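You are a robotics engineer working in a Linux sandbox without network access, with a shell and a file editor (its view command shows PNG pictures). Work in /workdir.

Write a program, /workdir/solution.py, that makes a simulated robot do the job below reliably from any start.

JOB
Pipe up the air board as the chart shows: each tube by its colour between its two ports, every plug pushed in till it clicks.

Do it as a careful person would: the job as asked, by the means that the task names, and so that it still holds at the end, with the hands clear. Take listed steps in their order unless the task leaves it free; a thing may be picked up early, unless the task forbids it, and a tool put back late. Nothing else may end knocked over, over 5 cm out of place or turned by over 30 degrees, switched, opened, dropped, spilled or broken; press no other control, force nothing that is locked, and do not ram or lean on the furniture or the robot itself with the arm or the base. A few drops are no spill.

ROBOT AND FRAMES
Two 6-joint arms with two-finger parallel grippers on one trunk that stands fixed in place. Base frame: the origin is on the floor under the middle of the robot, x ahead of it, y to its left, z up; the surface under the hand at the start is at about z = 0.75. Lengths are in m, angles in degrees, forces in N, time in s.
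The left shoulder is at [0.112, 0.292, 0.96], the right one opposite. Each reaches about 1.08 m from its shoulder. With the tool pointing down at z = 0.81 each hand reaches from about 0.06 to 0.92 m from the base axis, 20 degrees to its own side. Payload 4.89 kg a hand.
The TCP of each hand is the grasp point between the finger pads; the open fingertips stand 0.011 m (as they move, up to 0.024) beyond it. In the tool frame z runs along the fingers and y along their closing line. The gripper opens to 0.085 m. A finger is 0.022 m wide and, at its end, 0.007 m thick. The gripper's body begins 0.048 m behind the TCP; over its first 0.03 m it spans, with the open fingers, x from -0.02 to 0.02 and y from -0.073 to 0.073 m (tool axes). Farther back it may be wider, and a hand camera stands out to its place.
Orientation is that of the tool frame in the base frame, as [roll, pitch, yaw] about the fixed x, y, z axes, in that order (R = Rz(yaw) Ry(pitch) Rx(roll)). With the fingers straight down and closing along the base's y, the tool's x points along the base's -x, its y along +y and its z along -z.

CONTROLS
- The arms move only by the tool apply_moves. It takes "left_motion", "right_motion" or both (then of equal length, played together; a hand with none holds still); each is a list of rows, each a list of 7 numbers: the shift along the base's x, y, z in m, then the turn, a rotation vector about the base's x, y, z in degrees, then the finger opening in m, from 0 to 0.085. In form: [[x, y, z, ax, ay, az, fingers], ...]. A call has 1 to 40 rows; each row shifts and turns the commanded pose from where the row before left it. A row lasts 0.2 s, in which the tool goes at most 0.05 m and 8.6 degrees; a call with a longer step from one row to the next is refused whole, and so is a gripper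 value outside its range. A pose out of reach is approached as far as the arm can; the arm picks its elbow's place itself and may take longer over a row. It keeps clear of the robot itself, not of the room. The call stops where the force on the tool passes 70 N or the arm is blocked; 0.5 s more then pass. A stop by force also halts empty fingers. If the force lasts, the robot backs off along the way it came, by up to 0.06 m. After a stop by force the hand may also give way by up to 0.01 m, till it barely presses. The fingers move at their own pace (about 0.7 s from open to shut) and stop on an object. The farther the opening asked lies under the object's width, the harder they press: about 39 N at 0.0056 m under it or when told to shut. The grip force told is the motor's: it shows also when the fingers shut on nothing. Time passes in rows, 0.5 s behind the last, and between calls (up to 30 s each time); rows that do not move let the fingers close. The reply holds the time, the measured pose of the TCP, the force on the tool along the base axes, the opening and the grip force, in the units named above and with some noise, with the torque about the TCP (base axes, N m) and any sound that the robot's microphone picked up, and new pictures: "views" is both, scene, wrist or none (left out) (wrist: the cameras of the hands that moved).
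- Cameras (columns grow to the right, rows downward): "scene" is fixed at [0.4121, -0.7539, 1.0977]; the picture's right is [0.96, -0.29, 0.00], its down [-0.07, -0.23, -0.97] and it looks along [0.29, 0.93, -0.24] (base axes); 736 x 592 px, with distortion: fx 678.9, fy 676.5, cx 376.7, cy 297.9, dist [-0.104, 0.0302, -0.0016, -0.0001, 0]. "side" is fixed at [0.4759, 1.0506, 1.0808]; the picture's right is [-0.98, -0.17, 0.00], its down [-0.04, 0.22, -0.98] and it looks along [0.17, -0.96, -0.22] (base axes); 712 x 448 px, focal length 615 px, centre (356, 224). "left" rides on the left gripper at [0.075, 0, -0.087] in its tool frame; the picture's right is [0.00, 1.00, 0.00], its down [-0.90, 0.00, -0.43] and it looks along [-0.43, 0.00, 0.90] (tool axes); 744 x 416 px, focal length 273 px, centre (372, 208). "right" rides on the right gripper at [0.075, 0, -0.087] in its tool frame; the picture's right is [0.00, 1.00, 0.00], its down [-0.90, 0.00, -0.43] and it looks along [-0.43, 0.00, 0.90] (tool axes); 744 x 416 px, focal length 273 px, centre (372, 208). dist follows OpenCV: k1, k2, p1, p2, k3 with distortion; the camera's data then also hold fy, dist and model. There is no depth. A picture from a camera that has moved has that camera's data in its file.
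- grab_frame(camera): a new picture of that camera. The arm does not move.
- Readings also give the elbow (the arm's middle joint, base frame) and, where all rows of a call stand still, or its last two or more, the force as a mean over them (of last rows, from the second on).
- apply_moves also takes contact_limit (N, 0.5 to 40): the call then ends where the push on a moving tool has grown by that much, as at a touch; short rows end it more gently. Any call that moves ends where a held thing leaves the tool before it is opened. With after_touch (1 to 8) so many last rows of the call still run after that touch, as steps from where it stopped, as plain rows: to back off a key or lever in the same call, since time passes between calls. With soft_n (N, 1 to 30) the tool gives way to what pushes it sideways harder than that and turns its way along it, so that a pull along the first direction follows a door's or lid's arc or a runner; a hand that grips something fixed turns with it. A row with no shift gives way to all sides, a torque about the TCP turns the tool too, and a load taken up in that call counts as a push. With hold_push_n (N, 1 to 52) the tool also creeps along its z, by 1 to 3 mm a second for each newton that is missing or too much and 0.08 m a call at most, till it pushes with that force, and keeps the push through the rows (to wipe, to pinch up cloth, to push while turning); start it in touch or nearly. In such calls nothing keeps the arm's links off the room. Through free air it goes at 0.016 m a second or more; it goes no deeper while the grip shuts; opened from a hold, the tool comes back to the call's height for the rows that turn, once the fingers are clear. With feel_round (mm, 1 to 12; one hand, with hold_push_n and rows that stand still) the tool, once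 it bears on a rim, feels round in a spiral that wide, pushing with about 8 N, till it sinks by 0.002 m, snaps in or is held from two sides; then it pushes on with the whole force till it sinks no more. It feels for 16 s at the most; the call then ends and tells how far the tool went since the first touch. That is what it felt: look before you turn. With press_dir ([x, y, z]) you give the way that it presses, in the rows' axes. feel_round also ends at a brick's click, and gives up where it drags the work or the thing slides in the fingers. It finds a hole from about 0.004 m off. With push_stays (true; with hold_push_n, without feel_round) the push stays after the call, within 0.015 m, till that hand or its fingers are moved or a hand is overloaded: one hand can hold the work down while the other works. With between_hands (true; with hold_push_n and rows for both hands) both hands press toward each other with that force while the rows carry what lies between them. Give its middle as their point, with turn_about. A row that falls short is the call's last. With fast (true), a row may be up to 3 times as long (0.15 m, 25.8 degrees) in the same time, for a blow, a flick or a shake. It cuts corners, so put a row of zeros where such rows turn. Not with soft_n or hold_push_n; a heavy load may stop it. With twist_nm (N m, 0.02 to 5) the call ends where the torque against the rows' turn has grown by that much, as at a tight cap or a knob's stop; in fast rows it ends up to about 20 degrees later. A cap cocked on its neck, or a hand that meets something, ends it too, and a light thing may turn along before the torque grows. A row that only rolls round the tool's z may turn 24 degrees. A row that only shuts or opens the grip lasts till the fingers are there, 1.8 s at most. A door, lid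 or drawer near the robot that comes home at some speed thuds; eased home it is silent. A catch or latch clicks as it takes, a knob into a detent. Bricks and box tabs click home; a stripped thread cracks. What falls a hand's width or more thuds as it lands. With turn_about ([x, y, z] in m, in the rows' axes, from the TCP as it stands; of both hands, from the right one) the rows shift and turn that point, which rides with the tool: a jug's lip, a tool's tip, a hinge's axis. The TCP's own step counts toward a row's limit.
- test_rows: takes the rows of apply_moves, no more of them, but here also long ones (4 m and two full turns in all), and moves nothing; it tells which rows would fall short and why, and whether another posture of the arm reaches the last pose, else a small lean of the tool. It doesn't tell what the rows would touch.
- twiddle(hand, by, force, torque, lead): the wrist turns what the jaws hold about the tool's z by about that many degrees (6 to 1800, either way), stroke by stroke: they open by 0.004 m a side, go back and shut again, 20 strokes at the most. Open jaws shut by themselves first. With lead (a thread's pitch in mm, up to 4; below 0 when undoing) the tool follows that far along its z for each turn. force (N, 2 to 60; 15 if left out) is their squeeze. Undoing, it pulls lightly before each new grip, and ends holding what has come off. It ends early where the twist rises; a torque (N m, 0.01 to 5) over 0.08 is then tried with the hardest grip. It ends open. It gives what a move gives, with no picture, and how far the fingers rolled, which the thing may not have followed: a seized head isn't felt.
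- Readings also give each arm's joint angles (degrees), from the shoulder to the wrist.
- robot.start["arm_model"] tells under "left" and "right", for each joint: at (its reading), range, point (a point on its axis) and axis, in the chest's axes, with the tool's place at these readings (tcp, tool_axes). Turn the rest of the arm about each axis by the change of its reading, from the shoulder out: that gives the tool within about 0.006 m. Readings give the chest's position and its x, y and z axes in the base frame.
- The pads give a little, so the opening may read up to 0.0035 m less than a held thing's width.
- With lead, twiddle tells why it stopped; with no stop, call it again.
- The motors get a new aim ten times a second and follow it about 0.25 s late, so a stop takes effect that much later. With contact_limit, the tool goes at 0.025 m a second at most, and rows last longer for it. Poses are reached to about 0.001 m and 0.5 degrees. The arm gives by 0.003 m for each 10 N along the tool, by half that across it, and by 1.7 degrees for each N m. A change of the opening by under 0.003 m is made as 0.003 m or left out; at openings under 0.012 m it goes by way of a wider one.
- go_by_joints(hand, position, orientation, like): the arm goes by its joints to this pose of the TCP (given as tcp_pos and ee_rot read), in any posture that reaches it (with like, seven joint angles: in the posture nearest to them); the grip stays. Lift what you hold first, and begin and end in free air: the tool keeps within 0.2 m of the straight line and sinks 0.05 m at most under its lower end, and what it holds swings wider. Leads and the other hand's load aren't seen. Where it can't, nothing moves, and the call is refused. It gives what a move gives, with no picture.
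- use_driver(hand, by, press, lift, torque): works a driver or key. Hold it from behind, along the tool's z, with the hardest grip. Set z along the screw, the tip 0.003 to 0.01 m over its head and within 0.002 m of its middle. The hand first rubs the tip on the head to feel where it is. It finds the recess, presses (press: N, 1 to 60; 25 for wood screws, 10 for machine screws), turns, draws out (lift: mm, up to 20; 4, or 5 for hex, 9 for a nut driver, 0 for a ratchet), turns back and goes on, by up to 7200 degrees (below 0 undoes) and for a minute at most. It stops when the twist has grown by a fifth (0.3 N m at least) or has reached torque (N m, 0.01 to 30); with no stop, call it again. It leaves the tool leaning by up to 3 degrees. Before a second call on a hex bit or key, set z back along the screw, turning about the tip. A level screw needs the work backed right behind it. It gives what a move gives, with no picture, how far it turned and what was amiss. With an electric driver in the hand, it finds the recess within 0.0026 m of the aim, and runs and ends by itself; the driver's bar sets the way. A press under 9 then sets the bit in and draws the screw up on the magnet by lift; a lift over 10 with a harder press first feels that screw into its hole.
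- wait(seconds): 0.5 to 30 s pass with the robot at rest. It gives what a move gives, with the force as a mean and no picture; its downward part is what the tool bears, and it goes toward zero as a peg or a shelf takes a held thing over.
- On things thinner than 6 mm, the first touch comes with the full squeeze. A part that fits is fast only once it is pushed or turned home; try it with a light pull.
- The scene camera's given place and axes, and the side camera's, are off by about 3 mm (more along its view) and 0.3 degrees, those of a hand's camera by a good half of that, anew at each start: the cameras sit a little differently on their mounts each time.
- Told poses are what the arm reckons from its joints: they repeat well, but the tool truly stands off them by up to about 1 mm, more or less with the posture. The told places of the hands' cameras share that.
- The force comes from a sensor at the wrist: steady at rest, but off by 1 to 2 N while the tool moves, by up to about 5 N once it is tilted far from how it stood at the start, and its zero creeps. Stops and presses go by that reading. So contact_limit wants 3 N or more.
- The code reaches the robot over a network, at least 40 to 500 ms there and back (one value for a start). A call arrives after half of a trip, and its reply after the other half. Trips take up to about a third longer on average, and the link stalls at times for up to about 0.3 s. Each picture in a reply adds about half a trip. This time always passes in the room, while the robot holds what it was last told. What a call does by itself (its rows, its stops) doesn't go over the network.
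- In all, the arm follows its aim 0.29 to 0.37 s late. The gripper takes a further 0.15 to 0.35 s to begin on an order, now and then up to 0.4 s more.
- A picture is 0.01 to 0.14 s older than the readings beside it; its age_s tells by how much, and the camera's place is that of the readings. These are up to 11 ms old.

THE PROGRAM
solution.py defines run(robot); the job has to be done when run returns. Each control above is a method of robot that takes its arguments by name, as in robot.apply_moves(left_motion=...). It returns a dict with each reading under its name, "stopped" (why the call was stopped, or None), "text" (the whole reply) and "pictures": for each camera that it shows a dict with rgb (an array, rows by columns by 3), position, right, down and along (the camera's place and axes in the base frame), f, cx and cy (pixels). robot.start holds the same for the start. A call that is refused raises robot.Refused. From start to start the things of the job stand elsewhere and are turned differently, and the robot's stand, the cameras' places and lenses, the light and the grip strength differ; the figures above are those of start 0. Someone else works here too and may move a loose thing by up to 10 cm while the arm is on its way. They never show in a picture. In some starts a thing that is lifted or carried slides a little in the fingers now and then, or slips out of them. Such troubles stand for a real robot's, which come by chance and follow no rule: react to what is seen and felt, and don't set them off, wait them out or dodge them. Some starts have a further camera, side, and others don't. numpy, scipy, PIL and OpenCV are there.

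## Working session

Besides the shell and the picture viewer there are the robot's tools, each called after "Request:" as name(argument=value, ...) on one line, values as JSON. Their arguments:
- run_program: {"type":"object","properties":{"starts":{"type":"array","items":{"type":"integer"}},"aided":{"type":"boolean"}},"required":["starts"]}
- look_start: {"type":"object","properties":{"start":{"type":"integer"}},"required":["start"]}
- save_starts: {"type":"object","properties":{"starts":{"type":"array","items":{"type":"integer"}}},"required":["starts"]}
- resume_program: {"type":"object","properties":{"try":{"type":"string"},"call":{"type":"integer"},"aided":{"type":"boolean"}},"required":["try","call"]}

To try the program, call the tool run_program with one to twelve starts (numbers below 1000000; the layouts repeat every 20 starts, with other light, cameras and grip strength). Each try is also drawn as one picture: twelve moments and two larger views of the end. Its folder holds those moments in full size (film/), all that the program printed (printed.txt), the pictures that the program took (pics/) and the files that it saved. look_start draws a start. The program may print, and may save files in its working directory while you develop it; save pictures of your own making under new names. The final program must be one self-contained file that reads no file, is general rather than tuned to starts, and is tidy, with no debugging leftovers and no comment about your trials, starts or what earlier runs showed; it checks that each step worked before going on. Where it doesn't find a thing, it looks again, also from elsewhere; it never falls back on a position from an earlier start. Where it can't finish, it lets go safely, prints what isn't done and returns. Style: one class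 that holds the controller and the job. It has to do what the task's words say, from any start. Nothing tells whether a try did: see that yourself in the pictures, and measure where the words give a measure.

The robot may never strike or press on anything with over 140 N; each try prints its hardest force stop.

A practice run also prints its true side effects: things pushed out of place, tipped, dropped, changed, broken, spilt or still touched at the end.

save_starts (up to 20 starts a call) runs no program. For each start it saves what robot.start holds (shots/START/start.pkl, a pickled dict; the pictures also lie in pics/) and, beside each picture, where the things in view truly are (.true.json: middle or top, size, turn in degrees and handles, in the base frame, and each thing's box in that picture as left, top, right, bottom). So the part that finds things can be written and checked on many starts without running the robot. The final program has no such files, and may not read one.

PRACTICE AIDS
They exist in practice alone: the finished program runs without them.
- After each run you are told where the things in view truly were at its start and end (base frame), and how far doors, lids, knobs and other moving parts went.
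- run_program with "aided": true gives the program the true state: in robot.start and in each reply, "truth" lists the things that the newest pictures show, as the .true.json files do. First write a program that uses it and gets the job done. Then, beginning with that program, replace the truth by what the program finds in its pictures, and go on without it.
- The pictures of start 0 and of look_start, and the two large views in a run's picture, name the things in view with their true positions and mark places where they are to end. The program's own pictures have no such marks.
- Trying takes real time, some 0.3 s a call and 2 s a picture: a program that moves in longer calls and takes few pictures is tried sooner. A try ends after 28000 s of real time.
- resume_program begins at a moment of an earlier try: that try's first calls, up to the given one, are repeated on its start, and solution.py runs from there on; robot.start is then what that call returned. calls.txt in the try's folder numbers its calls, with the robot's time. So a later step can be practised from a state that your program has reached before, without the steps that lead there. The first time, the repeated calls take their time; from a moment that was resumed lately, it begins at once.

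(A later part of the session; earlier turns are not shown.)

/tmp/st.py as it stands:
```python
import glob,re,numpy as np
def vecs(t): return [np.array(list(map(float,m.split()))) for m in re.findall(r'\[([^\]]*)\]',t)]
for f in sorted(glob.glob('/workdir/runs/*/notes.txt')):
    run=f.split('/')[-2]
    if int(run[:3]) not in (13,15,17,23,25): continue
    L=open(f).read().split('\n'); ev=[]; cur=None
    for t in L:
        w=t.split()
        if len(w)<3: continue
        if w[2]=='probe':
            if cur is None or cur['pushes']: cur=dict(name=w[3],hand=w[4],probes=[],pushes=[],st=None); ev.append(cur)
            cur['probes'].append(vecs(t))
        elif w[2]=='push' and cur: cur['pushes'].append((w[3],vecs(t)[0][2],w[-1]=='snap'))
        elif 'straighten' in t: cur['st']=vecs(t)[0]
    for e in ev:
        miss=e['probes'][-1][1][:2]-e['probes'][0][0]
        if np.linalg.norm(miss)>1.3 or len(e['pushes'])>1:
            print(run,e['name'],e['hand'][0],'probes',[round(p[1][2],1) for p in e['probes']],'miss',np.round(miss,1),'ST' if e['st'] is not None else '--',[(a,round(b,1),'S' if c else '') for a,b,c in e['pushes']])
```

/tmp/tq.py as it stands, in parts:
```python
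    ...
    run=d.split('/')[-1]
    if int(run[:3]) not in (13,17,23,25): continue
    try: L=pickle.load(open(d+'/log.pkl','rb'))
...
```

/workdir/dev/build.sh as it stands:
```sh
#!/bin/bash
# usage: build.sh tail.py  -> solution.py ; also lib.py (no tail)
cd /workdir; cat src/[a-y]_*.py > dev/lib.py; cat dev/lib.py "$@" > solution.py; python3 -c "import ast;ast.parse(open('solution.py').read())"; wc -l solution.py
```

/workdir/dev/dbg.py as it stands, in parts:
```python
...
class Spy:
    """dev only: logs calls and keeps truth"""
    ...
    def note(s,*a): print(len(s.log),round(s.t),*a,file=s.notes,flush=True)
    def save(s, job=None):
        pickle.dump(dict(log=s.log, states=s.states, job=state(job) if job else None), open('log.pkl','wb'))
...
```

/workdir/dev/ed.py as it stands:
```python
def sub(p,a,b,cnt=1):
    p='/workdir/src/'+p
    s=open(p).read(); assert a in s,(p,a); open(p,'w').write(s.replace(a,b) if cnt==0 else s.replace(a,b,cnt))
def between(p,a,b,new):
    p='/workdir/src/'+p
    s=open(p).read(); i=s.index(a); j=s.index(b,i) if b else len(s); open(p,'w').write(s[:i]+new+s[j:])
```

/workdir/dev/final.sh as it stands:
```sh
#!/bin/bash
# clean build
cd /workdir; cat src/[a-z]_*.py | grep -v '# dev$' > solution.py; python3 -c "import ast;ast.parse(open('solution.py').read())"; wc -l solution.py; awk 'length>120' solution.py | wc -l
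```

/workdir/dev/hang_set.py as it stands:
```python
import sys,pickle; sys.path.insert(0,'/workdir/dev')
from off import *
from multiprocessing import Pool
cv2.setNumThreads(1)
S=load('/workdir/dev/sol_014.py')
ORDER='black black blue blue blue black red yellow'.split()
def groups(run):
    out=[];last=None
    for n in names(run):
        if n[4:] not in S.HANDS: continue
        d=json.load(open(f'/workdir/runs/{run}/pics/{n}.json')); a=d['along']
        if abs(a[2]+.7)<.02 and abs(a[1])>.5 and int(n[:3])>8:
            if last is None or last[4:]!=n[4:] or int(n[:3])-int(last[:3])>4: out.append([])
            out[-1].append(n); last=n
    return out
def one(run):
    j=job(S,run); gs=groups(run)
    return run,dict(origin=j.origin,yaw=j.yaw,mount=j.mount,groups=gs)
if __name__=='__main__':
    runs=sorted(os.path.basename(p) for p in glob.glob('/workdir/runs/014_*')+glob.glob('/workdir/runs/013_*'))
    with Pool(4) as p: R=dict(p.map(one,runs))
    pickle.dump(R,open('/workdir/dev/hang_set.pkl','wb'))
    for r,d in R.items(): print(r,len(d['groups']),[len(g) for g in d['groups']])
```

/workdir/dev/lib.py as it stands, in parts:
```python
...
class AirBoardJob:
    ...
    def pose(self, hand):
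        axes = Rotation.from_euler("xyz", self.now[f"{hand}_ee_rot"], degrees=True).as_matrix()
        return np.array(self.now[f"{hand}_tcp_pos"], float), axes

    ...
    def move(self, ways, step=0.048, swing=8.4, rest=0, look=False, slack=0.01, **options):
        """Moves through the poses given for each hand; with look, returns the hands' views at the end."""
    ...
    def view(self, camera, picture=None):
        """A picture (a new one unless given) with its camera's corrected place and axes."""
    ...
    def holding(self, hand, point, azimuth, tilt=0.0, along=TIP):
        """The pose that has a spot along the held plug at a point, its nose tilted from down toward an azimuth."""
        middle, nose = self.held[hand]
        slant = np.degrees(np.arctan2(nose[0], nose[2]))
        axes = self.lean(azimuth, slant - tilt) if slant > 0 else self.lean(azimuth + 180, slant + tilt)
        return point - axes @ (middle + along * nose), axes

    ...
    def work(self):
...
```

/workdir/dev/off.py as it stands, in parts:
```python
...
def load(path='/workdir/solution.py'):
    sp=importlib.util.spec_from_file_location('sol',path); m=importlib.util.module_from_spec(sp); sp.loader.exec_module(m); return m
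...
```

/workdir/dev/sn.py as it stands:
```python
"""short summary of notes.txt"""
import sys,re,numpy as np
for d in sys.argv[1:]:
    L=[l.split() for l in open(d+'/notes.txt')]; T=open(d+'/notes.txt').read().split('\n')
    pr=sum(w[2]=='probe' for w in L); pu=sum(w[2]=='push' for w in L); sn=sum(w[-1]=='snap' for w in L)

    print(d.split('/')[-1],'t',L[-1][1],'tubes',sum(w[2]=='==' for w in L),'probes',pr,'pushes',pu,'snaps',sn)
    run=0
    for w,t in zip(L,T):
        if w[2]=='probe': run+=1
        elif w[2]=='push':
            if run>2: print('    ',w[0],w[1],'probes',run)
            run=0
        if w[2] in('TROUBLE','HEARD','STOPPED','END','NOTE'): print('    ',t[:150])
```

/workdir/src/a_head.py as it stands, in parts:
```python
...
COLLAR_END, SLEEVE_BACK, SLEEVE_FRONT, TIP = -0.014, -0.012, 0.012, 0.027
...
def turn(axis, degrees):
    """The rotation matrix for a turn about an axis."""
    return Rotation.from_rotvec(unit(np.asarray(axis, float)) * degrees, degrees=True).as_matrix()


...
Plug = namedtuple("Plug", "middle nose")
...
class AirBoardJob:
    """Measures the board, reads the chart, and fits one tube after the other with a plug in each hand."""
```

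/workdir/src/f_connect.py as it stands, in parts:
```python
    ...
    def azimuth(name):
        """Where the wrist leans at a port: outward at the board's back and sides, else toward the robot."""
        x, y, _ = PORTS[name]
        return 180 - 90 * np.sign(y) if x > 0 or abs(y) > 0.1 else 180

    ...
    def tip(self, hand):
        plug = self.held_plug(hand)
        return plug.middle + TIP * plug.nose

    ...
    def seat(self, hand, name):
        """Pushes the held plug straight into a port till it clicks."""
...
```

Request:
run_program(starts=[60,65,66,67,68,69,70,71,72,73,74,75])

```text
start 60: the program ran to its end; ended at 839 s after 408 calls; force stops 0; side effects: none; picture: runs/031_start60/film.png
truly, at the start (base frame, m): red air tube middle [0.725, 0.313, 0.763]; red tube plug middle [0.579, 0.313, 0.765], turned -90.0 degrees; red tube plug middle [0.871, 0.313, 0.765], turned -90.0 degrees; yellow air tube middle [0.725, -0.173, 0.763]; yellow tube plug middle [0.579, -0.173, 0.765], turned -90.0 degrees; yellow tube plug middle [0.871, -0.173, 0.765], turned -90.0 degrees; blue air tube middle [0.725, -0.093, 0.763]; blue tube plug middle [0.579, -0.093, 0.765], turned -90.0 degrees; blue tube plug middle [0.871, -0.093, 0.765], turned -90.0 degrees; blue air tube middle [0.725, 0.393, 0.763]; blue tube plug middle [0.579, 0.393, 0.765], turned -90.0 degrees; blue tube plug middle [0.871, 0.393, 0.765], turned -90.0 degrees; blue air tube middle [0.725, 0.433, 0.763]; blue tube plug middle [0.579, 0.433, 0.765], turned -90.0 degrees; blue tube plug middle [0.871, 0.433, 0.765], turned -90.0 degrees; black air tube middle [0.725, -0.133, 0.763]
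truly, at the end (base frame, m): red air tube middle [0.633, 0.2, 0.897]; red tube plug middle [0.655, 0.245, 0.825], turned -154.0 degrees; red tube plug middle [0.61, 0.161, 0.816], turned 110.0 degrees; yellow air tube middle [0.635, 0.017, 0.889]; yellow tube plug middle [0.655, -0.025, 0.81], turned 21.0 degrees; yellow tube plug middle [0.61, 0.059, 0.815], turned 112.0 degrees; blue air tube middle [0.758, 0.211, 0.892]; blue tube plug middle [0.71, 0.199, 0.809], turned -72.0 degrees; blue tube plug middle [0.81, 0.23, 0.825], turned 24.0 degrees; blue air tube middle [0.76, 0.061, 0.883]; blue tube plug middle [0.711, 0.131, 0.809], turned -70.0 degrees; blue tube plug middle [0.81, -0.009, 0.825], turned -156.0 degrees; blue air tube middle [0.663, 0.146, 0.887]; blue tube plug middle [0.61, 0.127, 0.816], turned -67.0 degrees; blue tube plug middle [0.71, 0.165, 0.808], turned 114.0 degrees; black air tube middle [0.664, 0.074, 0.887]
every tube is in

start 65: the program ran to its end; ended at 973 s after 401 calls; force stops 0; side effects: none; picture: runs/031_start65/film.png
truly, at the start (base frame, m): red air tube middle [0.625, 0.113, 0.763]; red tube plug middle [0.479, 0.113, 0.765], turned -90.0 degrees; red tube plug middle [0.771, 0.113, 0.765], turned -90.0 degrees; yellow air tube middle [0.625, -0.373, 0.763]; yellow tube plug middle [0.479, -0.373, 0.765], turned -90.0 degrees; yellow tube plug middle [0.771, -0.373, 0.765], turned -90.0 degrees; blue air tube middle [0.625, -0.293, 0.763]; blue tube plug middle [0.479, -0.293, 0.765], turned -90.0 degrees; blue tube plug middle [0.771, -0.293, 0.765], turned -90.0 degrees; blue air tube middle [0.625, 0.193, 0.763]; blue tube plug middle [0.479, 0.193, 0.765], turned -90.0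 degrees; blue tube plug middle [0.771, 0.193, 0.765], turned -90.0 degrees; blue air tube middle [0.625, 0.233, 0.763]; blue tube plug middle [0.479, 0.233, 0.765], turned -90.0 degrees; blue tube plug middle [0.771, 0.233, 0.765], turned -90.0 degrees; black air tube middle [0.625, -0.333, 0.763]
truly, at the end (base frame, m): red air tube middle [0.533, 0.0, 0.897]; red tube plug middle [0.555, 0.045, 0.826], turned -153.0 degrees; red tube plug middle [0.51, -0.039, 0.815], turned 110.0 degrees; yellow air tube middle [0.534, -0.183, 0.889]; yellow tube plug middle [0.555, -0.225, 0.81], turned 23.0 degrees; yellow tube plug middle [0.51, -0.141, 0.816], turned 112.0 degrees; blue air tube middle [0.563, -0.054, 0.887]; blue tube plug middle [0.61, -0.035, 0.809], turned -69.0 degrees; blue tube plug middle [0.51, -0.073, 0.815], turned 116.0 degrees; blue air tube middle [0.66, -0.139, 0.883]; blue tube plug middle [0.611, -0.07, 0.809], turned -72.0 degrees; blue tube plug middle [0.71, -0.21, 0.825], turned -157.0 degrees; blue air tube middle [0.658, 0.011, 0.892]; blue tube plug middle [0.71, 0.03, 0.825], turned -160.0 degrees; blue tube plug middle [0.61, -0.001, 0.809], turned 113.0 degrees; black air tube middle [0.646, -0.169, 0.89]
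every tube is in

start 66: the program ran to its end; ended at 1062 s after 435 calls; force stops 0; side effects: none; picture: runs/031_start66/film.png
truly, at the start (base frame, m): red air tube middle [0.625, 0.163, 0.763]; red tube plug middle [0.479, 0.163, 0.765], turned -90.0 degrees; red tube plug middle [0.77, 0.163, 0.765], turned -90.0 degrees; yellow air tube middle [0.625, -0.323, 0.763]; yellow tube plug middle [0.48, -0.323, 0.765], turned -90.0 degrees; yellow tube plug middle [0.771, -0.323, 0.765], turned -90.0 degrees; blue air tube middle [0.625, -0.243, 0.763]; blue tube plug middle [0.48, -0.243, 0.765], turned -90.0 degrees; blue tube plug middle [0.771, -0.243, 0.765], turned -90.0 degrees; blue air tube middle [0.625, 0.243, 0.763]; blue tube plug middle [0.479, 0.243, 0.765], turned -90.0 degrees; blue tube plug middle [0.77, 0.243, 0.765], turned -90.0 degrees; blue air tube middle [0.625, 0.283, 0.763]; blue tube plug middle [0.479, 0.283, 0.765], turned -90.0 degrees; blue tube plug middle [0.77, 0.283, 0.765], turned -90.0 degrees; black air tube middle [0.625, -0.283, 0.763]
truly, at the end (base frame, m): red air tube middle [0.533, 0.05, 0.897]; red tube plug middle [0.555, 0.095, 0.825], turned -154.0 degrees; red tube plug middle [0.51, 0.011, 0.815], turned 110.0 degrees; yellow air tube middle [0.534, -0.133, 0.889]; yellow tube plug middle [0.556, -0.175, 0.81], turned 23.0 degrees; yellow tube plug middle [0.51, -0.091, 0.816], turned 111.0 degrees; blue air tube middle [0.656, -0.089, 0.882]; blue tube plug middle [0.71, -0.159, 0.825], turned 16.0 degrees; blue tube plug middle [0.61, -0.019, 0.809], turned 115.0 degrees; blue air tube middle [0.658, 0.062, 0.892]; blue tube plug middle [0.71, 0.08, 0.825], turned -158.0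 degrees; blue tube plug middle [0.61, 0.049, 0.809], turned 112.0 degrees; blue air tube middle [0.563, -0.004, 0.887]; blue tube plug middle [0.51, -0.023, 0.816], turned -67.0 degrees; blue tube plug middle [0.61, 0.015, 0.808], turned 114.0 degrees; black air tube middle [0.564, -0.076, 0.888]
every tube is in

start 67: the program ran to its end; ended at 872 s after 402 calls; force stops 0; side effects: none; picture: runs/031_start67/film.png
truly, at the start (base frame, m): red air tube middle [0.725, 0.263, 0.763]; red tube plug middle [0.579, 0.263, 0.765], turned -90.0 degrees; red tube plug middle [0.871, 0.263, 0.765], turned -90.0 degrees; yellow air tube middle [0.725, -0.223, 0.763]; yellow tube plug middle [0.579, -0.223, 0.765], turned -90.0 degrees; yellow tube plug middle [0.871, -0.223, 0.765], turned -90.0 degrees; blue air tube middle [0.725, -0.143, 0.763]; blue tube plug middle [0.579, -0.143, 0.765], turned -90.0 degrees; blue tube plug middle [0.871, -0.143, 0.765], turned -90.0 degrees; blue air tube middle [0.725, 0.343, 0.763]; blue tube plug middle [0.579, 0.343, 0.765], turned -90.0 degrees; blue tube plug middle [0.871, 0.343, 0.765], turned -90.0 degrees; blue air tube middle [0.725, 0.383, 0.763]; blue tube plug middle [0.579, 0.383, 0.765], turned -90.0 degrees; blue tube plug middle [0.871, 0.383, 0.765], turned -90.0 degrees; black air tube middle [0.725, -0.183, 0.763]
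truly, at the end (base frame, m): red air tube middle [0.633, 0.15, 0.897]; red tube plug middle [0.655, 0.195, 0.825], turned -152.0 degrees; red tube plug middle [0.61, 0.111, 0.815], turned 110.0 degrees; yellow air tube middle [0.635, -0.033, 0.889]; yellow tube plug middle [0.655, -0.075, 0.81], turned 24.0 degrees; yellow tube plug middle [0.61, 0.009, 0.815], turned 110.0 degrees; blue air tube middle [0.663, 0.096, 0.887]; blue tube plug middle [0.71, 0.115, 0.809], turned -71.0 degrees; blue tube plug middle [0.61, 0.077, 0.816], turned 114.0 degrees; blue air tube middle [0.758, 0.161, 0.892]; blue tube plug middle [0.81, 0.18, 0.825], turned -159.0 degrees; blue tube plug middle [0.71, 0.149, 0.809], turned 113.0 degrees; blue air tube middle [0.76, 0.011, 0.883]; blue tube plug middle [0.711, 0.081, 0.809], turned -68.0 degrees; blue tube plug middle [0.81, -0.059, 0.825], turned -157.0 degrees; black air tube middle [0.664, 0.025, 0.887]
every tube is in

start 68: the program ran to its end; ended at 916 s after 404 calls; force stops 0; side effects: none; picture: runs/031_start68/film.png
truly, at the start (base frame, m): red air tube middle [0.625, 0.213, 0.763]; red tube plug middle [0.479, 0.213, 0.765], turned -90.0 degrees; red tube plug middle [0.771, 0.213, 0.765], turned -90.0 degrees; yellow air tube middle [0.625, -0.273, 0.763]; yellow tube plug middle [0.479, -0.273, 0.765], turned -90.0 degrees; yellow tube plug middle [0.771, -0.273, 0.765], turned -90.0 degrees; blue air tube middle [0.625, -0.193, 0.763]; blue tube plug middle [0.479, -0.193, 0.765], turned -90.0 degrees; blue tube plug middle [0.771, -0.193, 0.765], turned -90.0 degrees; blue air tube middle [0.625, 0.293, 0.763]; blue tube plug middle [0.479, 0.293, 0.765], turned -90.0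 degrees; blue tube plug middle [0.771, 0.293, 0.765], turned -90.0 degrees; blue air tube middle [0.625, 0.333, 0.763]; blue tube plug middle [0.479, 0.333, 0.765], turned -90.0 degrees; blue tube plug middle [0.771, 0.333, 0.765], turned -90.0 degrees; black air tube middle [0.625, -0.233, 0.763]
truly, at the end (base frame, m): red air tube middle [0.533, 0.1, 0.897]; red tube plug middle [0.555, 0.145, 0.825], turned -153.0 degrees; red tube plug middle [0.51, 0.061, 0.815], turned 110.0 degrees; yellow air tube middle [0.535, -0.083, 0.889]; yellow tube plug middle [0.555, -0.125, 0.81], turned 21.0 degrees; yellow tube plug middle [0.51, -0.041, 0.816], turned 112.0 degrees; blue air tube middle [0.658, 0.111, 0.892]; blue tube plug middle [0.61, 0.099, 0.809], turned -71.0 degrees; blue tube plug middle [0.71, 0.13, 0.825], turned 26.0 degrees; blue air tube middle [0.656, -0.039, 0.882]; blue tube plug middle [0.61, 0.031, 0.809], turned -70.0 degrees; blue tube plug middle [0.71, -0.11, 0.825], turned -157.0 degrees; blue air tube middle [0.563, 0.046, 0.887]; blue tube plug middle [0.51, 0.027, 0.816], turned -67.0 degrees; blue tube plug middle [0.61, 0.065, 0.808], turned 115.0 degrees; black air tube middle [0.664, 0.036, 0.888]
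every tube is in

start 69: the program ran to its end; ended at 905 s after 402 calls; force stops 0; side effects: none; picture: runs/031_start69/film.png
truly, at the start (base frame, m): red air tube middle [0.625, 0.263, 0.763]; red tube plug middle [0.479, 0.263, 0.765], turned -90.0 degrees; red tube plug middle [0.771, 0.263, 0.765], turned -90.0 degrees; yellow air tube middle [0.625, -0.223, 0.763]; yellow tube plug middle [0.479, -0.223, 0.765], turned -90.0 degrees; yellow tube plug middle [0.771, -0.223, 0.765], turned -90.0 degrees; blue air tube middle [0.625, -0.143, 0.763]; blue tube plug middle [0.479, -0.143, 0.765], turned -90.0 degrees; blue tube plug middle [0.771, -0.143, 0.765], turned -90.0 degrees; blue air tube middle [0.625, 0.343, 0.763]; blue tube plug middle [0.479, 0.343, 0.765], turned -90.0 degrees; blue tube plug middle [0.771, 0.343, 0.765], turned -90.0 degrees; blue air tube middle [0.625, 0.383, 0.763]; blue tube plug middle [0.479, 0.383, 0.765], turned -90.0 degrees; blue tube plug middle [0.771, 0.383, 0.765], turned -90.0 degrees; black air tube middle [0.625, -0.183, 0.763]
truly, at the end (base frame, m): red air tube middle [0.533, 0.15, 0.897]; red tube plug middle [0.556, 0.195, 0.826], turned -154.0 degrees; red tube plug middle [0.51, 0.111, 0.815], turned 110.0 degrees; yellow air tube middle [0.535, -0.033, 0.889]; yellow tube plug middle [0.556, -0.075, 0.81], turned 24.0 degrees; yellow tube plug middle [0.51, 0.009, 0.815], turned 111.0 degrees; blue air tube middle [0.658, 0.161, 0.892]; blue tube plug middle [0.61, 0.149, 0.809], turned -72.0 degrees; blue tube plug middle [0.711, 0.18, 0.825], turned 24.0 degrees; blue air tube middle [0.66, 0.011, 0.883]; blue tube plug middle [0.611, 0.081, 0.809], turned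 -65.0 degrees; blue tube plug middle [0.71, -0.059, 0.825], turned -159.0 degrees; blue air tube middle [0.563, 0.096, 0.887]; blue tube plug middle [0.51, 0.077, 0.816], turned -66.0 degrees; blue tube plug middle [0.611, 0.115, 0.808], turned 113.0 degrees; black air tube middle [0.564, 0.024, 0.887]
every tube is in

start 70: the program ran to its end; ended at 803 s after 408 calls; force stops 0; side effects: none; picture: runs/031_start70/film.png
truly, at the start (base frame, m): red air tube middle [0.675, 0.163, 0.763]; red tube plug middle [0.529, 0.163, 0.765], turned -90.0 degrees; red tube plug middle [0.821, 0.163, 0.765], turned -90.0 degrees; yellow air tube middle [0.675, -0.323, 0.763]; yellow tube plug middle [0.529, -0.323, 0.765], turned -90.0 degrees; yellow tube plug middle [0.821, -0.323, 0.765], turned -90.0 degrees; blue air tube middle [0.675, -0.243, 0.763]; blue tube plug middle [0.529, -0.243, 0.765], turned -90.0 degrees; blue tube plug middle [0.821, -0.243, 0.765], turned -90.0 degrees; blue air tube middle [0.675, 0.243, 0.763]; blue tube plug middle [0.529, 0.243, 0.765], turned -90.0 degrees; blue tube plug middle [0.821, 0.243, 0.765], turned -90.0 degrees; blue air tube middle [0.675, 0.283, 0.763]; blue tube plug middle [0.529, 0.283, 0.765], turned -90.0 degrees; blue tube plug middle [0.821, 0.283, 0.765], turned -90.0 degrees; black air tube middle [0.675, -0.283, 0.763]
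truly, at the end (base frame, m): red air tube middle [0.583, 0.05, 0.897]; red tube plug middle [0.606, 0.095, 0.825], turned -154.0 degrees; red tube plug middle [0.56, 0.011, 0.815], turned 112.0 degrees; yellow air tube middle [0.585, -0.133, 0.889]; yellow tube plug middle [0.606, -0.175, 0.81], turned 24.0 degrees; yellow tube plug middle [0.56, -0.091, 0.815], turned 111.0 degrees; blue air tube middle [0.613, -0.004, 0.887]; blue tube plug middle [0.661, 0.015, 0.809], turned -68.0 degrees; blue tube plug middle [0.56, -0.023, 0.816], turned 115.0 degrees; blue air tube middle [0.708, 0.061, 0.892]; blue tube plug middle [0.761, 0.08, 0.824], turned -161.0 degrees; blue tube plug middle [0.66, 0.049, 0.809], turned 113.0 degrees; blue air tube middle [0.71, -0.089, 0.883]; blue tube plug middle [0.661, -0.019, 0.809], turned -67.0 degrees; blue tube plug middle [0.76, -0.159, 0.825], turned -158.0 degrees; black air tube middle [0.614, -0.076, 0.887]
every tube is in

start 71: the program ran to its end; ended at 858 s after 413 calls; force stops 0; side effects: none; picture: runs/031_start71/film.png
truly, at the start (base frame, m): red air tube middle [0.675, 0.213, 0.763]; red tube plug middle [0.529, 0.213, 0.765], turned -90.0 degrees; red tube plug middle [0.821, 0.213, 0.765], turned -90.0 degrees; yellow air tube middle [0.675, -0.273, 0.763]; yellow tube plug middle [0.529, -0.273, 0.765], turned -90.0 degrees; yellow tube plug middle [0.821, -0.273, 0.765], turned -90.0 degrees; blue air tube middle [0.675, -0.193, 0.763]; blue tube plug middle [0.529, -0.193, 0.765], turned -90.0 degrees; blue tube plug middle [0.821, -0.193, 0.765], turned -90.0 degrees; blue air tube middle [0.675, 0.293, 0.763]; blue tube plug middle [0.529, 0.293, 0.765],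 turned -90.0 degrees; blue tube plug middle [0.821, 0.293, 0.765], turned -90.0 degrees; blue air tube middle [0.675, 0.333, 0.763]; blue tube plug middle [0.529, 0.333, 0.765], turned -90.0 degrees; blue tube plug middle [0.821, 0.333, 0.765], turned -90.0 degrees; black air tube middle [0.675, -0.233, 0.763]
truly, at the end (base frame, m): red air tube middle [0.583, 0.1, 0.897]; red tube plug middle [0.605, 0.145, 0.825], turned -157.0 degrees; red tube plug middle [0.56, 0.061, 0.815], turned 111.0 degrees; yellow air tube middle [0.585, -0.083, 0.889]; yellow tube plug middle [0.605, -0.125, 0.81], turned 23.0 degrees; yellow tube plug middle [0.56, -0.041, 0.815], turned 112.0 degrees; blue air tube middle [0.613, 0.046, 0.887]; blue tube plug middle [0.66, 0.065, 0.809], turned -68.0 degrees; blue tube plug middle [0.56, 0.027, 0.815], turned 115.0 degrees; blue air tube middle [0.708, 0.111, 0.892]; blue tube plug middle [0.76, 0.13, 0.824], turned -161.0 degrees; blue tube plug middle [0.66, 0.099, 0.809], turned 112.0 degrees; blue air tube middle [0.711, -0.038, 0.883]; blue tube plug middle [0.661, 0.031, 0.809], turned -70.0 degrees; blue tube plug middle [0.76, -0.109, 0.825], turned -158.0 degrees; black air tube middle [0.717, 0.035, 0.887]
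every tube is in

start 72: the program ran to its end; ended at 876 s after 401 calls; force stops 0; side effects: none; picture: runs/031_start72/film.png
truly, at the start (base frame, m): red air tube middle [0.625, 0.213, 0.763]; red tube plug middle [0.479, 0.213, 0.765], turned -90.0 degrees; red tube plug middle [0.771, 0.213, 0.765], turned -90.0 degrees; yellow air tube middle [0.625, -0.273, 0.763]; yellow tube plug middle [0.479, -0.273, 0.765], turned -90.0 degrees; yellow tube plug middle [0.771, -0.273, 0.765], turned -90.0 degrees; blue air tube middle [0.625, -0.193, 0.763]; blue tube plug middle [0.479, -0.193, 0.765], turned -90.0 degrees; blue tube plug middle [0.771, -0.193, 0.765], turned -90.0 degrees; blue air tube middle [0.625, 0.293, 0.763]; blue tube plug middle [0.479, 0.293, 0.765], turned -90.0 degrees; blue tube plug middle [0.771, 0.293, 0.765], turned -90.0 degrees; blue air tube middle [0.625, 0.333, 0.763]; blue tube plug middle [0.479, 0.333, 0.765], turned -90.0 degrees; blue tube plug middle [0.771, 0.333, 0.765], turned -90.0 degrees; black air tube middle [0.625, -0.233, 0.763]
truly, at the end (base frame, m): red air tube middle [0.533, 0.1, 0.897]; red tube plug middle [0.555, 0.145, 0.826], turned -158.0 degrees; red tube plug middle [0.51, 0.061, 0.815], turned 111.0 degrees; yellow air tube middle [0.534, -0.083, 0.889]; yellow tube plug middle [0.555, -0.125, 0.811], turned 25.0 degrees; yellow tube plug middle [0.51, -0.041, 0.816], turned 110.0 degrees; blue air tube middle [0.563, 0.046, 0.887]; blue tube plug middle [0.61, 0.065, 0.809], turned -68.0 degrees; blue tube plug middle [0.51, 0.027, 0.816], turned 115.0 degrees; blue air tube middle [0.658, 0.112, 0.892]; blue tube plug middle [0.71, 0.13, 0.825], turned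 -161.0 degrees; blue tube plug middle [0.61, 0.099, 0.809], turned 112.0 degrees; blue air tube middle [0.661, -0.039, 0.883]; blue tube plug middle [0.61, 0.031, 0.809], turned -71.0 degrees; blue tube plug middle [0.71, -0.109, 0.825], turned -158.0 degrees; black air tube middle [0.563, -0.025, 0.887]
every tube is in

start 73: the program ran to its end; ended at 921 s after 410 calls; force stops 0; side effects: none; picture: runs/031_start73/film.png
truly, at the start (base frame, m): red air tube middle [0.675, 0.163, 0.763]; red tube plug middle [0.529, 0.163, 0.765], turned -90.0 degrees; red tube plug middle [0.821, 0.163, 0.765], turned -90.0 degrees; yellow air tube middle [0.675, -0.323, 0.763]; yellow tube plug middle [0.529, -0.323, 0.765], turned -90.0 degrees; yellow tube plug middle [0.821, -0.323, 0.765], turned -90.0 degrees; blue air tube middle [0.675, -0.243, 0.763]; blue tube plug middle [0.529, -0.243, 0.765], turned -90.0 degrees; blue tube plug middle [0.821, -0.243, 0.765], turned -90.0 degrees; blue air tube middle [0.675, 0.243, 0.763]; blue tube plug middle [0.529, 0.243, 0.765], turned -90.0 degrees; blue tube plug middle [0.821, 0.243, 0.765], turned -90.0 degrees; blue air tube middle [0.675, 0.283, 0.763]; blue tube plug middle [0.529, 0.283, 0.765], turned -90.0 degrees; blue tube plug middle [0.821, 0.283, 0.765], turned -90.0 degrees; black air tube middle [0.675, -0.283, 0.763]
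truly, at the end (base frame, m): red air tube middle [0.583, 0.05, 0.897]; red tube plug middle [0.605, 0.095, 0.825], turned -154.0 degrees; red tube plug middle [0.56, 0.011, 0.815], turned 110.0 degrees; yellow air tube middle [0.585, -0.133, 0.889]; yellow tube plug middle [0.605, -0.175, 0.81], turned 24.0 degrees; yellow tube plug middle [0.56, -0.091, 0.816], turned 112.0 degrees; blue air tube middle [0.708, 0.061, 0.892]; blue tube plug middle [0.66, 0.049, 0.809], turned -72.0 degrees; blue tube plug middle [0.76, 0.08, 0.825], turned 24.0 degrees; blue air tube middle [0.706, -0.093, 0.883]; blue tube plug middle [0.661, -0.02, 0.809], turned -68.0 degrees; blue tube plug middle [0.76, -0.16, 0.825], turned -157.0 degrees; blue air tube middle [0.613, -0.004, 0.887]; blue tube plug middle [0.56, -0.023, 0.816], turned -67.0 degrees; blue tube plug middle [0.661, 0.015, 0.809], turned 114.0 degrees; black air tube middle [0.613, -0.076, 0.888]
every tube is in

start 74: the program ran to its end; ended at 944 s after 402 calls; force stops 0; side effects: none; picture: runs/031_start74/film.png
truly, at the start (base frame, m): red air tube middle [0.675, 0.213, 0.763]; red tube plug middle [0.529, 0.213, 0.765], turned -90.0 degrees; red tube plug middle [0.821, 0.213, 0.765], turned -90.0 degrees; yellow air tube middle [0.675, -0.273, 0.763]; yellow tube plug middle [0.529, -0.273, 0.765], turned -90.0 degrees; yellow tube plug middle [0.821, -0.273, 0.765], turned -90.0 degrees; blue air tube middle [0.675, -0.193, 0.763]; blue tube plug middle [0.529, -0.193, 0.765], turned -90.0 degrees; blue tube plug middle [0.821, -0.193, 0.765], turned -90.0 degrees; blue air tube middle [0.675, 0.293, 0.763]; blue tube plug middle [0.529, 0.293, 0.765], turned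 -90.0 degrees; blue tube plug middle [0.821, 0.293, 0.765], turned -90.0 degrees; blue air tube middle [0.675, 0.333, 0.763]; blue tube plug middle [0.529, 0.333, 0.765], turned -90.0 degrees; blue tube plug middle [0.821, 0.333, 0.765], turned -90.0 degrees; black air tube middle [0.675, -0.233, 0.763]
truly, at the end (base frame, m): red air tube middle [0.583, 0.1, 0.897]; red tube plug middle [0.606, 0.145, 0.826], turned -153.0 degrees; red tube plug middle [0.56, 0.061, 0.815], turned 110.0 degrees; yellow air tube middle [0.585, -0.083, 0.889]; yellow tube plug middle [0.606, -0.125, 0.81], turned 22.0 degrees; yellow tube plug middle [0.561, -0.041, 0.815], turned 112.0 degrees; blue air tube middle [0.708, 0.111, 0.892]; blue tube plug middle [0.66, 0.099, 0.809], turned -69.0 degrees; blue tube plug middle [0.761, 0.13, 0.825], turned 24.0 degrees; blue air tube middle [0.613, 0.046, 0.887]; blue tube plug middle [0.56, 0.027, 0.816], turned -68.0 degrees; blue tube plug middle [0.661, 0.065, 0.808], turned 117.0 degrees; blue air tube middle [0.706, -0.039, 0.882]; blue tube plug middle [0.661, 0.031, 0.809], turned -67.0 degrees; blue tube plug middle [0.76, -0.11, 0.825], turned -158.0 degrees; black air tube middle [0.714, 0.035, 0.888]
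every tube is in

start 75: the program ran to its end; ended at 838 s after 406 calls; force stops 0; side effects: none; picture: runs/031_start75/film.png
truly, at the start (base frame, m): red air tube middle [0.625, 0.213, 0.763]; red tube plug middle [0.479, 0.213, 0.765], turned -90.0 degrees; red tube plug middle [0.771, 0.213, 0.765], turned -90.0 degrees; yellow air tube middle [0.625, -0.273, 0.763]; yellow tube plug middle [0.479, -0.273, 0.765], turned -90.0 degrees; yellow tube plug middle [0.771, -0.273, 0.765], turned -90.0 degrees; blue air tube middle [0.625, -0.193, 0.763]; blue tube plug middle [0.479, -0.193, 0.765], turned -90.0 degrees; blue tube plug middle [0.771, -0.193, 0.765], turned -90.0 degrees; blue air tube middle [0.625, 0.293, 0.763]; blue tube plug middle [0.479, 0.293, 0.765], turned -90.0 degrees; blue tube plug middle [0.771, 0.293, 0.765], turned -90.0 degrees; blue air tube middle [0.625, 0.333, 0.763]; blue tube plug middle [0.479, 0.333, 0.765], turned -90.0 degrees; blue tube plug middle [0.771, 0.333, 0.765], turned -90.0 degrees; black air tube middle [0.625, -0.233, 0.763]
truly, at the end (base frame, m): red air tube middle [0.533, 0.1, 0.897]; red tube plug middle [0.555, 0.145, 0.825], turned -153.0 degrees; red tube plug middle [0.51, 0.061, 0.815], turned 110.0 degrees; yellow air tube middle [0.535, -0.083, 0.889]; yellow tube plug middle [0.555, -0.125, 0.81], turned 24.0 degrees; yellow tube plug middle [0.51, -0.041, 0.816], turned 111.0 degrees; blue air tube middle [0.66, -0.039, 0.883]; blue tube plug middle [0.71, -0.109, 0.825], turned 18.0 degrees; blue tube plug middle [0.611, 0.031, 0.809], turned 116.0 degrees; blue air tube middle [0.658, 0.111, 0.892]; blue tube plug middle [0.71, 0.13, 0.825], turned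 -157.0 degrees; blue tube plug middle [0.61, 0.099, 0.809], turned 112.0 degrees; blue air tube middle [0.563, 0.046, 0.887]; blue tube plug middle [0.51, 0.027, 0.816], turned -69.0 degrees; blue tube plug middle [0.61, 0.065, 0.809], turned 114.0 degrees; black air tube middle [0.563, -0.026, 0.887]
every tube is in
```

```bash
cd /workdir; python3 dev/sn.py runs/031_*; sed -i 's/(13,15,17,23,25)/(31,)/' /tmp/st.py; python3 /tmp/st.py | sed 's/np.float64//g; s/[()]//g'; cat dev/hc.py; python3 dev/hc.py 031
```

```text
031_start60 t 838 tubes 8 probes 17 pushes 16 snaps 16
     407 838 END
031_start65 t 972 tubes 8 probes 16 pushes 16 snaps 16
     400 972 END
031_start66 t 1061 tubes 8 probes 27 pushes 16 snaps 16
     56 142 probes 7
     129 320 probes 6
     434 1061 END
031_start67 t 872 tubes 8 probes 16 pushes 16 snaps 16
     401 872 END
031_start68 t 915 tubes 8 probes 16 pushes 16 snaps 16
     403 915 END
031_start69 t 904 tubes 8 probes 16 pushes 16 snaps 16
     401 904 END
031_start70 t 803 tubes 8 probes 16 pushes 18 snaps 16
     88 189 NOTE straighten E 1 [ 1.39  0.   -0.82]
     407 803 END
031_start71 t 858 tubes 8 probes 19 pushes 16 snaps 16
     55 122 probes 4
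     412 858 END
031_start72 t 876 tubes 8 probes 16 pushes 16 snaps 16
     400 876 END
031_start73 t 920 tubes 8 probes 17 pushes 18 snaps 16
     291 665 NOTE straighten 5 1 [ 0.58  0.   -0.34]
     409 920 END
031_start74 t 943 tubes 8 probes 16 pushes 16 snaps 16
     401 943 END
031_start75 t 838 tubes 8 probes 16 pushes 16 snaps 16
     405 838 END
031_start60 6 l probes [-7.8] miss [1.  1.1] -- ['24', -14.7, 'S']
031_start60 C l probes [-8.3] miss [ 0.1 -1.5] -- ['24', -15.0, 'S']
031_start60 3 l probes [-7.4] miss [1.3 1. ] -- ['24', -14.1, 'S']
031_start60 A l probes [-5.2] miss [1.2 1.2] -- ['24', -14.7, 'S']
031_start60 X l probes [-0.9, -7.2] miss [2.1 0.3] -- ['24', -15.0, 'S']
031_start66 D l probes [0.4, -0.3, 0.4, 0.3, 0.6, 0.4, -6.8] miss [-1.4 -2.4] -- ['24', -13.4, 'S']
031_start69 6 l probes [-5.9] miss [ 1.7 -0.3] -- ['24', -15.0, 'S']
031_start70 E r probes [-4.8] miss [-0.  -1.6] ST ['24', -7.1, '', '32', -7.4, '', '32', -13.8, 'S']
031_start70 P r probes [-6.5] miss [ 1.6 -0.2] -- ['24', -13.2, 'S']
031_start72 4 r probes [-6.0] miss [ 0.9 -1.5] -- ['24', -12.7, 'S']
031_start72 6 l probes [-7.3] miss [-1. -1.] -- ['24', -14.4, 'S']
031_start72 1 r probes [-6.6] miss [ 0.8 -1.1] -- ['24', -12.9, 'S']
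031_start72 A l probes [-7.8] miss [ 1.7 -0.8] -- ['24', -15.4, 'S']
031_start73 6 l probes [-1.2, -5.8] miss [2.3 0.2] -- ['24', -15.2, 'S']
031_start73 3 l probes [-5.4] miss [1.3 0.3] -- ['24', -14.8, 'S']
031_start73 5 l probes [-5.3] miss [-0.7  0. ] ST ['24', -8.5, '', '32', -9.0, '', '32', -14.6, 'S']
import sys; sys.path.insert(0,'/workdir/dev')
from hang_set import *
for p in sorted(glob.glob(f'/workdir/runs/{sys.argv[1]}_*')):
    r=os.path.basename(p); g=groups(r); n=sum(1 for _ in open(p+'/calls.txt')); pics=len(names(r))
    print(r,n,'pics',pics,'hang',sum(map(len,g)),[len(x) for x in g])
031_start60 408 pics 139 hang 70 [4, 4, 4, 4, 5, 4, 5, 4, 5, 4, 5, 4, 5, 4, 5, 4]
031_start65 401 pics 136 hang 67 [4, 4, 4, 4, 4, 4, 4, 4, 6, 4, 4, 4, 5, 4, 4, 4]
031_start66 435 pics 138 hang 69 [5, 4, 5, 4, 5, 4, 4, 4, 5, 4, 4, 4, 5, 4, 4, 4]
031_start67 402 pics 136 hang 67 [4, 4, 5, 4, 4, 4, 4, 4, 5, 4, 4, 4, 5, 4, 4, 4]
031_start68 404 pics 138 hang 69 [5, 4, 4, 4, 5, 4, 5, 4, 5, 4, 4, 4, 5, 4, 4, 4]
031_start69 402 pics 137 hang 68 [4, 4, 4, 4, 6, 4, 4, 4, 4, 4, 5, 4, 5, 4, 4, 4]
031_start70 408 pics 139 hang 70 [4, 4, 4, 4, 4, 4, 5, 4, 7, 4, 5, 4, 5, 4, 4, 4]
031_start71 413 pics 138 hang 69 [4, 4, 5, 4, 4, 4, 6, 4, 5, 4, 4, 4, 5, 4, 4, 4]
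031_start72 401 pics 136 hang 67 [4, 4, 4, 4, 5, 4, 4, 4, 4, 4, 5, 4, 5, 4, 4, 4]
031_start73 410 pics 139 hang 70 [5, 4, 4, 4, 5, 4, 4, 4, 5, 4, 5, 4, 5, 4, 5, 4]
031_start74 402 pics 136 hang 67 [4, 4, 4, 4, 5, 4, 4, 4, 4, 4, 4, 4, 5, 4, 5, 4]
031_start75 406 pics 139 hang 68 [5, 4, 4, 4, 4, 4, 6, 4, 4, 4, 4, 4, 5, 4, 4, 4]
```

```bash
cd /workdir && sed -i 's/(13,17,23,25)/(31,)/' /tmp/tq.py; python3 /tmp/tq.py; grep -A6 "probe E" runs/031_start70/notes.txt | head -6; grep -A5 "probe 5" runs/031_start73/notes.txt | head -5; grep "probe" runs/031_start66/notes.txt | head -20; python3 - <<'E'
import pickle,numpy as np
np.set_printoptions(precision=1,suppress=True)
for run,a,b,h in (('031_start70',84,90,'right'),('031_start73',287,293,'left')):
    L=pickle.load(open(f'/workdir/runs/{run}/log.pkl','rb'))
    for k in range(a,b):
        n,kw,r=L['log'][k-1]; m,no=L['states'][k-1]['held'].get(h,(np.zeros(3),np.zeros(3)))
        print(k,kw.get('contact_limit'),np.array(r[h+'_tcp_pos'])*1000,r[h+'_ee_rot'],r[h+'_wrist_force'],r[h+'_ft_torque'],r[h+'_grasp_force'],m*1000,round(np.degrees(np.arctan2(no[0],no[2])),1))
E
```

```text
031_start70 86 r 24 - F(x,y,z) 0.6 0.8 3.3 Ty 0.211 Tx -0.041 raw [-0.2   0.07  0.02]
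031_start70 87 r 32 - F(x,y,z) 1.5 1.7 4.0 Ty 0.106 Tx -0.008 raw [-0.12  0.07  0.  ]
031_start70 89 r 32 S F(x,y,z) 4.5 8.0 29.0 Ty 0.091 Tx -0.036 raw [0.02 0.33 0.08]
031_start73 289 l 24 - F(x,y,z) -1.1 0.2 1.2 Ty 0.140 Tx 0.007 raw [ 0.    0.09 -0.02]
031_start73 290 l 32 - F(x,y,z) -1.8 -0.7 0.6 Ty 0.151 Tx -0.036 raw [0.01 0.08 0.  ]
031_start73 292 l 32 S F(x,y,z) -0.0 -0.6 1.4 Ty -0.000 Tx -0.062 raw [ 0.04 -0.01  0.02]
190 [ 2.042 -0.013 20.421  0.032 -0.001] [1.979 4.339 3.65  0.079 0.079]
85 182 probe E right [-0.42  0.07] [-0.44 -1.54 -4.79]
86 185 push 24 [-0.5  -1.41 -7.11] [ 0. -2.  2.] None
87 188 push 32 [-0.37 -1.21 -7.41] [-1. -3.  3.] None
88 189 NOTE straighten E 1 [ 1.39  0.   -0.82]
89 193 push 32 [ -0.4    0.48 -13.81] [-7. -6. 28.] snap
97 207 probe 6 left [-0.55  0.02] [-0.24 -0.1  -7.29]
288 657 probe 5 left [0.34 0.04] [-0.32  0.08 -5.33]
289 661 push 24 [ 0.03  0.16 -8.47] [3. 0. 3.] None
290 664 push 32 [ 0.12  0.14 -9.01] [ 4. -0.  3.] None
291 665 NOTE straighten 5 1 [ 0.58  0.   -0.34]
292 669 push 32 [  0.94   0.08 -14.59] [ 2. -0.  4.] snap
37 104 probe D left [0. 0.] [0.52 0.09 0.45]
40 110 probe D left [-0. -2.] [-0.47 -2.29 -0.29]
43 116 probe D left [0. 2.] [0.72 2.18 0.39]
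46 122 probe D left [-1.8  1. ] [-2.16  0.65  0.28]
49 127 probe D left [ 1.8 -1. ] [ 2.1  -1.65  0.58]
52 133 probe D left [1.8 1. ] [2.23 1.18 0.39]
55 139 probe D left [-1.8 -1. ] [-1.41 -2.39 -6.79]
64 160 probe 4 right [0. 0.] [-0.04  0.25 -7.41]
104 265 probe E right [-0.02  0.13] [-0.23  0.42 -6.72]
113 286 probe 6 left [-0.71 -1.2 ] [-0.52 -0.96 -1.93]
116 292 probe 6 left [-0.43 -0.84] [-0.67 -0.5  -2.76]
119 298 probe 6 left [ 1.29 -1.2 ] [ 1.04 -1.03 -0.85]
122 304 probe 6 left [-2.71 -1.2 ] [-2.56 -1.37 -0.95]
125 310 probe 6 left [-1.71 -3.  ] [-1.85 -2.94 -0.91]
128 316 probe 6 left [0.3 0.6] [-0.52 -0.05 -7.63]
169 417 probe C left [-0.52 -0.05] [-1.28 -0.67 -7.96]
178 438 probe 1 right [-0.04  0.25] [-0.29 -0.01 -7.42]
218 537 probe F right [-0.13  0.13] [-0.08  0.46 -6.8 ]
227 557 probe 3 left [-0.9  -0.36] [-0.41 -0.14 -5.81]
268 657 probe 2 right [-0.08  0.25] [-0.29  0.03 -7.59]
84 None [ 760.  -130.5  864.6] [179.9, 30.0, -90.2] [1.0, -1.5, -1.0] [0.23, 0.07, 0.08] 35.6 [-2.   0.  16.5] 30.3
85 12 [ 760.3 -131.9  855. ] [179.9, 30.5, -90.1] [-1.4, -4.3, 6.9] [0.16, 0.23, 0.13] 35.2 [-2.   0.  16.5] 30.3
86 24 [ 760.2 -131.7  852.7] [180.0, 30.4, -89.9] [0.2, -2.1, 2.3] [0.03, 0.14, 0.1] 35.0 [-2.   0.  16.5] 30.3
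87 32 [ 760.3 -131.5  852.4] [180.0, 30.4, -90.1] [-0.7, -3.0, 3.0] [0.11, 0.14, 0.08] 34.7 [-2.   0.  16.5] 30.3
88 None [ 760.4 -129.2  853.1] [179.9, 26.9, -90.1] [-0.2, -5.1, 2.1] [0.04, 0.18, 0.1] 34.8 [-2.   0.  16.5] 26.9
89 32 [ 760.3 -129.3  846.5] [-180.0, 27.4, -89.9] [-7.0, -6.0, 28.0] [0.25, 0.4, 0.16] 34.8 [-2.   0.  16.5] 26.9
287 None [653.7 -94.8 849.7] [179.9, 29.5, -179.9] [1.7, 0.2, 2.1] [0.02, 0.33, -0.05] 41.9 [ 0.8  0.  15.6] 30.0
288 12 [652.5 -95.1 838.9] [-179.9, 30.3, -179.9] [-0.8, -0.2, 8.1] [0.03, 0.4, -0.03] 41.6 [ 0.8  0.  15.6] 30.0
289 24 [652.5 -95.1 835.7] [-180.0, 30.8, -179.8] [2.8, 0.4, 3.3] [0.02, 0.42, -0.07] 42.4 [ 0.8  0.  15.6] 30.0
290 32 [652.8 -95.  835.2] [-179.8, 30.5, -179.7] [3.5, -0.5, 2.7] [0.03, 0.41, -0.05] 42.0 [ 0.8  0.  15.6] 30.0
291 None [654.1 -95.3 836. ] [-180.0, 28.1, 179.5] [0.5, 0.0, 1.9] [0.03, 0.36, -0.06] 41.4 [ 0.8  0.  15.6] 28.6
292 32 [654.6 -95.1 829.9] [-180.0, 28.2, 179.5] [1.7, -0.4, 3.5] [0.06, 0.32, -0.03] 42.1 [ 0.8  0.  15.6] 28.6
```

```bash
cd /workdir && cat > /tmp/e.py <<'E'
import sys; sys.path.insert(0,'/workdir/dev')
from ed import *
between('a_head.py','# Force of each push','TROUBLES_ALLOWED','''# The force of each push and the hand's turn before it, which frees a plug that stands cocked in its port.
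PUSHES = ((24, 0), (32, -3), (32, 3), (36, 7), (36, -6), (40, 0))
''')
between('f_connect.py','        felt = (self.tip','            home = np.append','''        self.offsets[hand].append((self.tip(hand) - self.ports[name]) * (1, 1, 0))
        middle, nose = self.held[hand]
        for count, (force, degrees) in enumerate(PUSHES):
            if count:
                turned = turn((0, 1, 0), degrees) @ nose
                self.held[hand], self.aim[hand] = Plug(middle + TIP * (nose - turned), turned), self.pose(hand)
                self.move({hand: [self.holding(hand, self.tip(hand), self.azimuth(name))]}, step=0.0015, swing=3)
                self.note("NOTE straighten", name, degrees)  # dev
''')
E
python3 /tmp/e.py; cat > dev/e10.py <<'E'
def run(robot):
    spy=Spy(robot); J=AirBoardJob(spy); spy.job=J; J.note=spy.note
    angles=cycle([4,-4,6,-6,-8,8,-3,3,5]); seat=J.seat
    for _ in range(int(robot.start['left_tcp_pos'][0]*1e4)%9): next(angles)
    def bad(hand,name):
        a=next(angles); m,n=J.held[hand]; t=turn((0,1,0),a)@n
        J.held[hand]=Plug(m+TIP*(n-t),t); spy.note('NOTE inject',name,a); seat(hand,name)
    J.seat=bad
    try: J.work()
    finally:
        spy.note('END'); J.view('scene'); spy.save(J)
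E
dev/final.sh; dev/build.sh dev/dbg.py dev/e10.py; python3 -c "
import numpy as np
from scipy.spatial.transform import Rotation as R
print(R.from_rotvec([0,3,0],degrees=True).apply([.5,0,.866]))"
```

```text
1044 solution.py
0
1095 solution.py
[0.54463771 0.         0.8386452 ]
```

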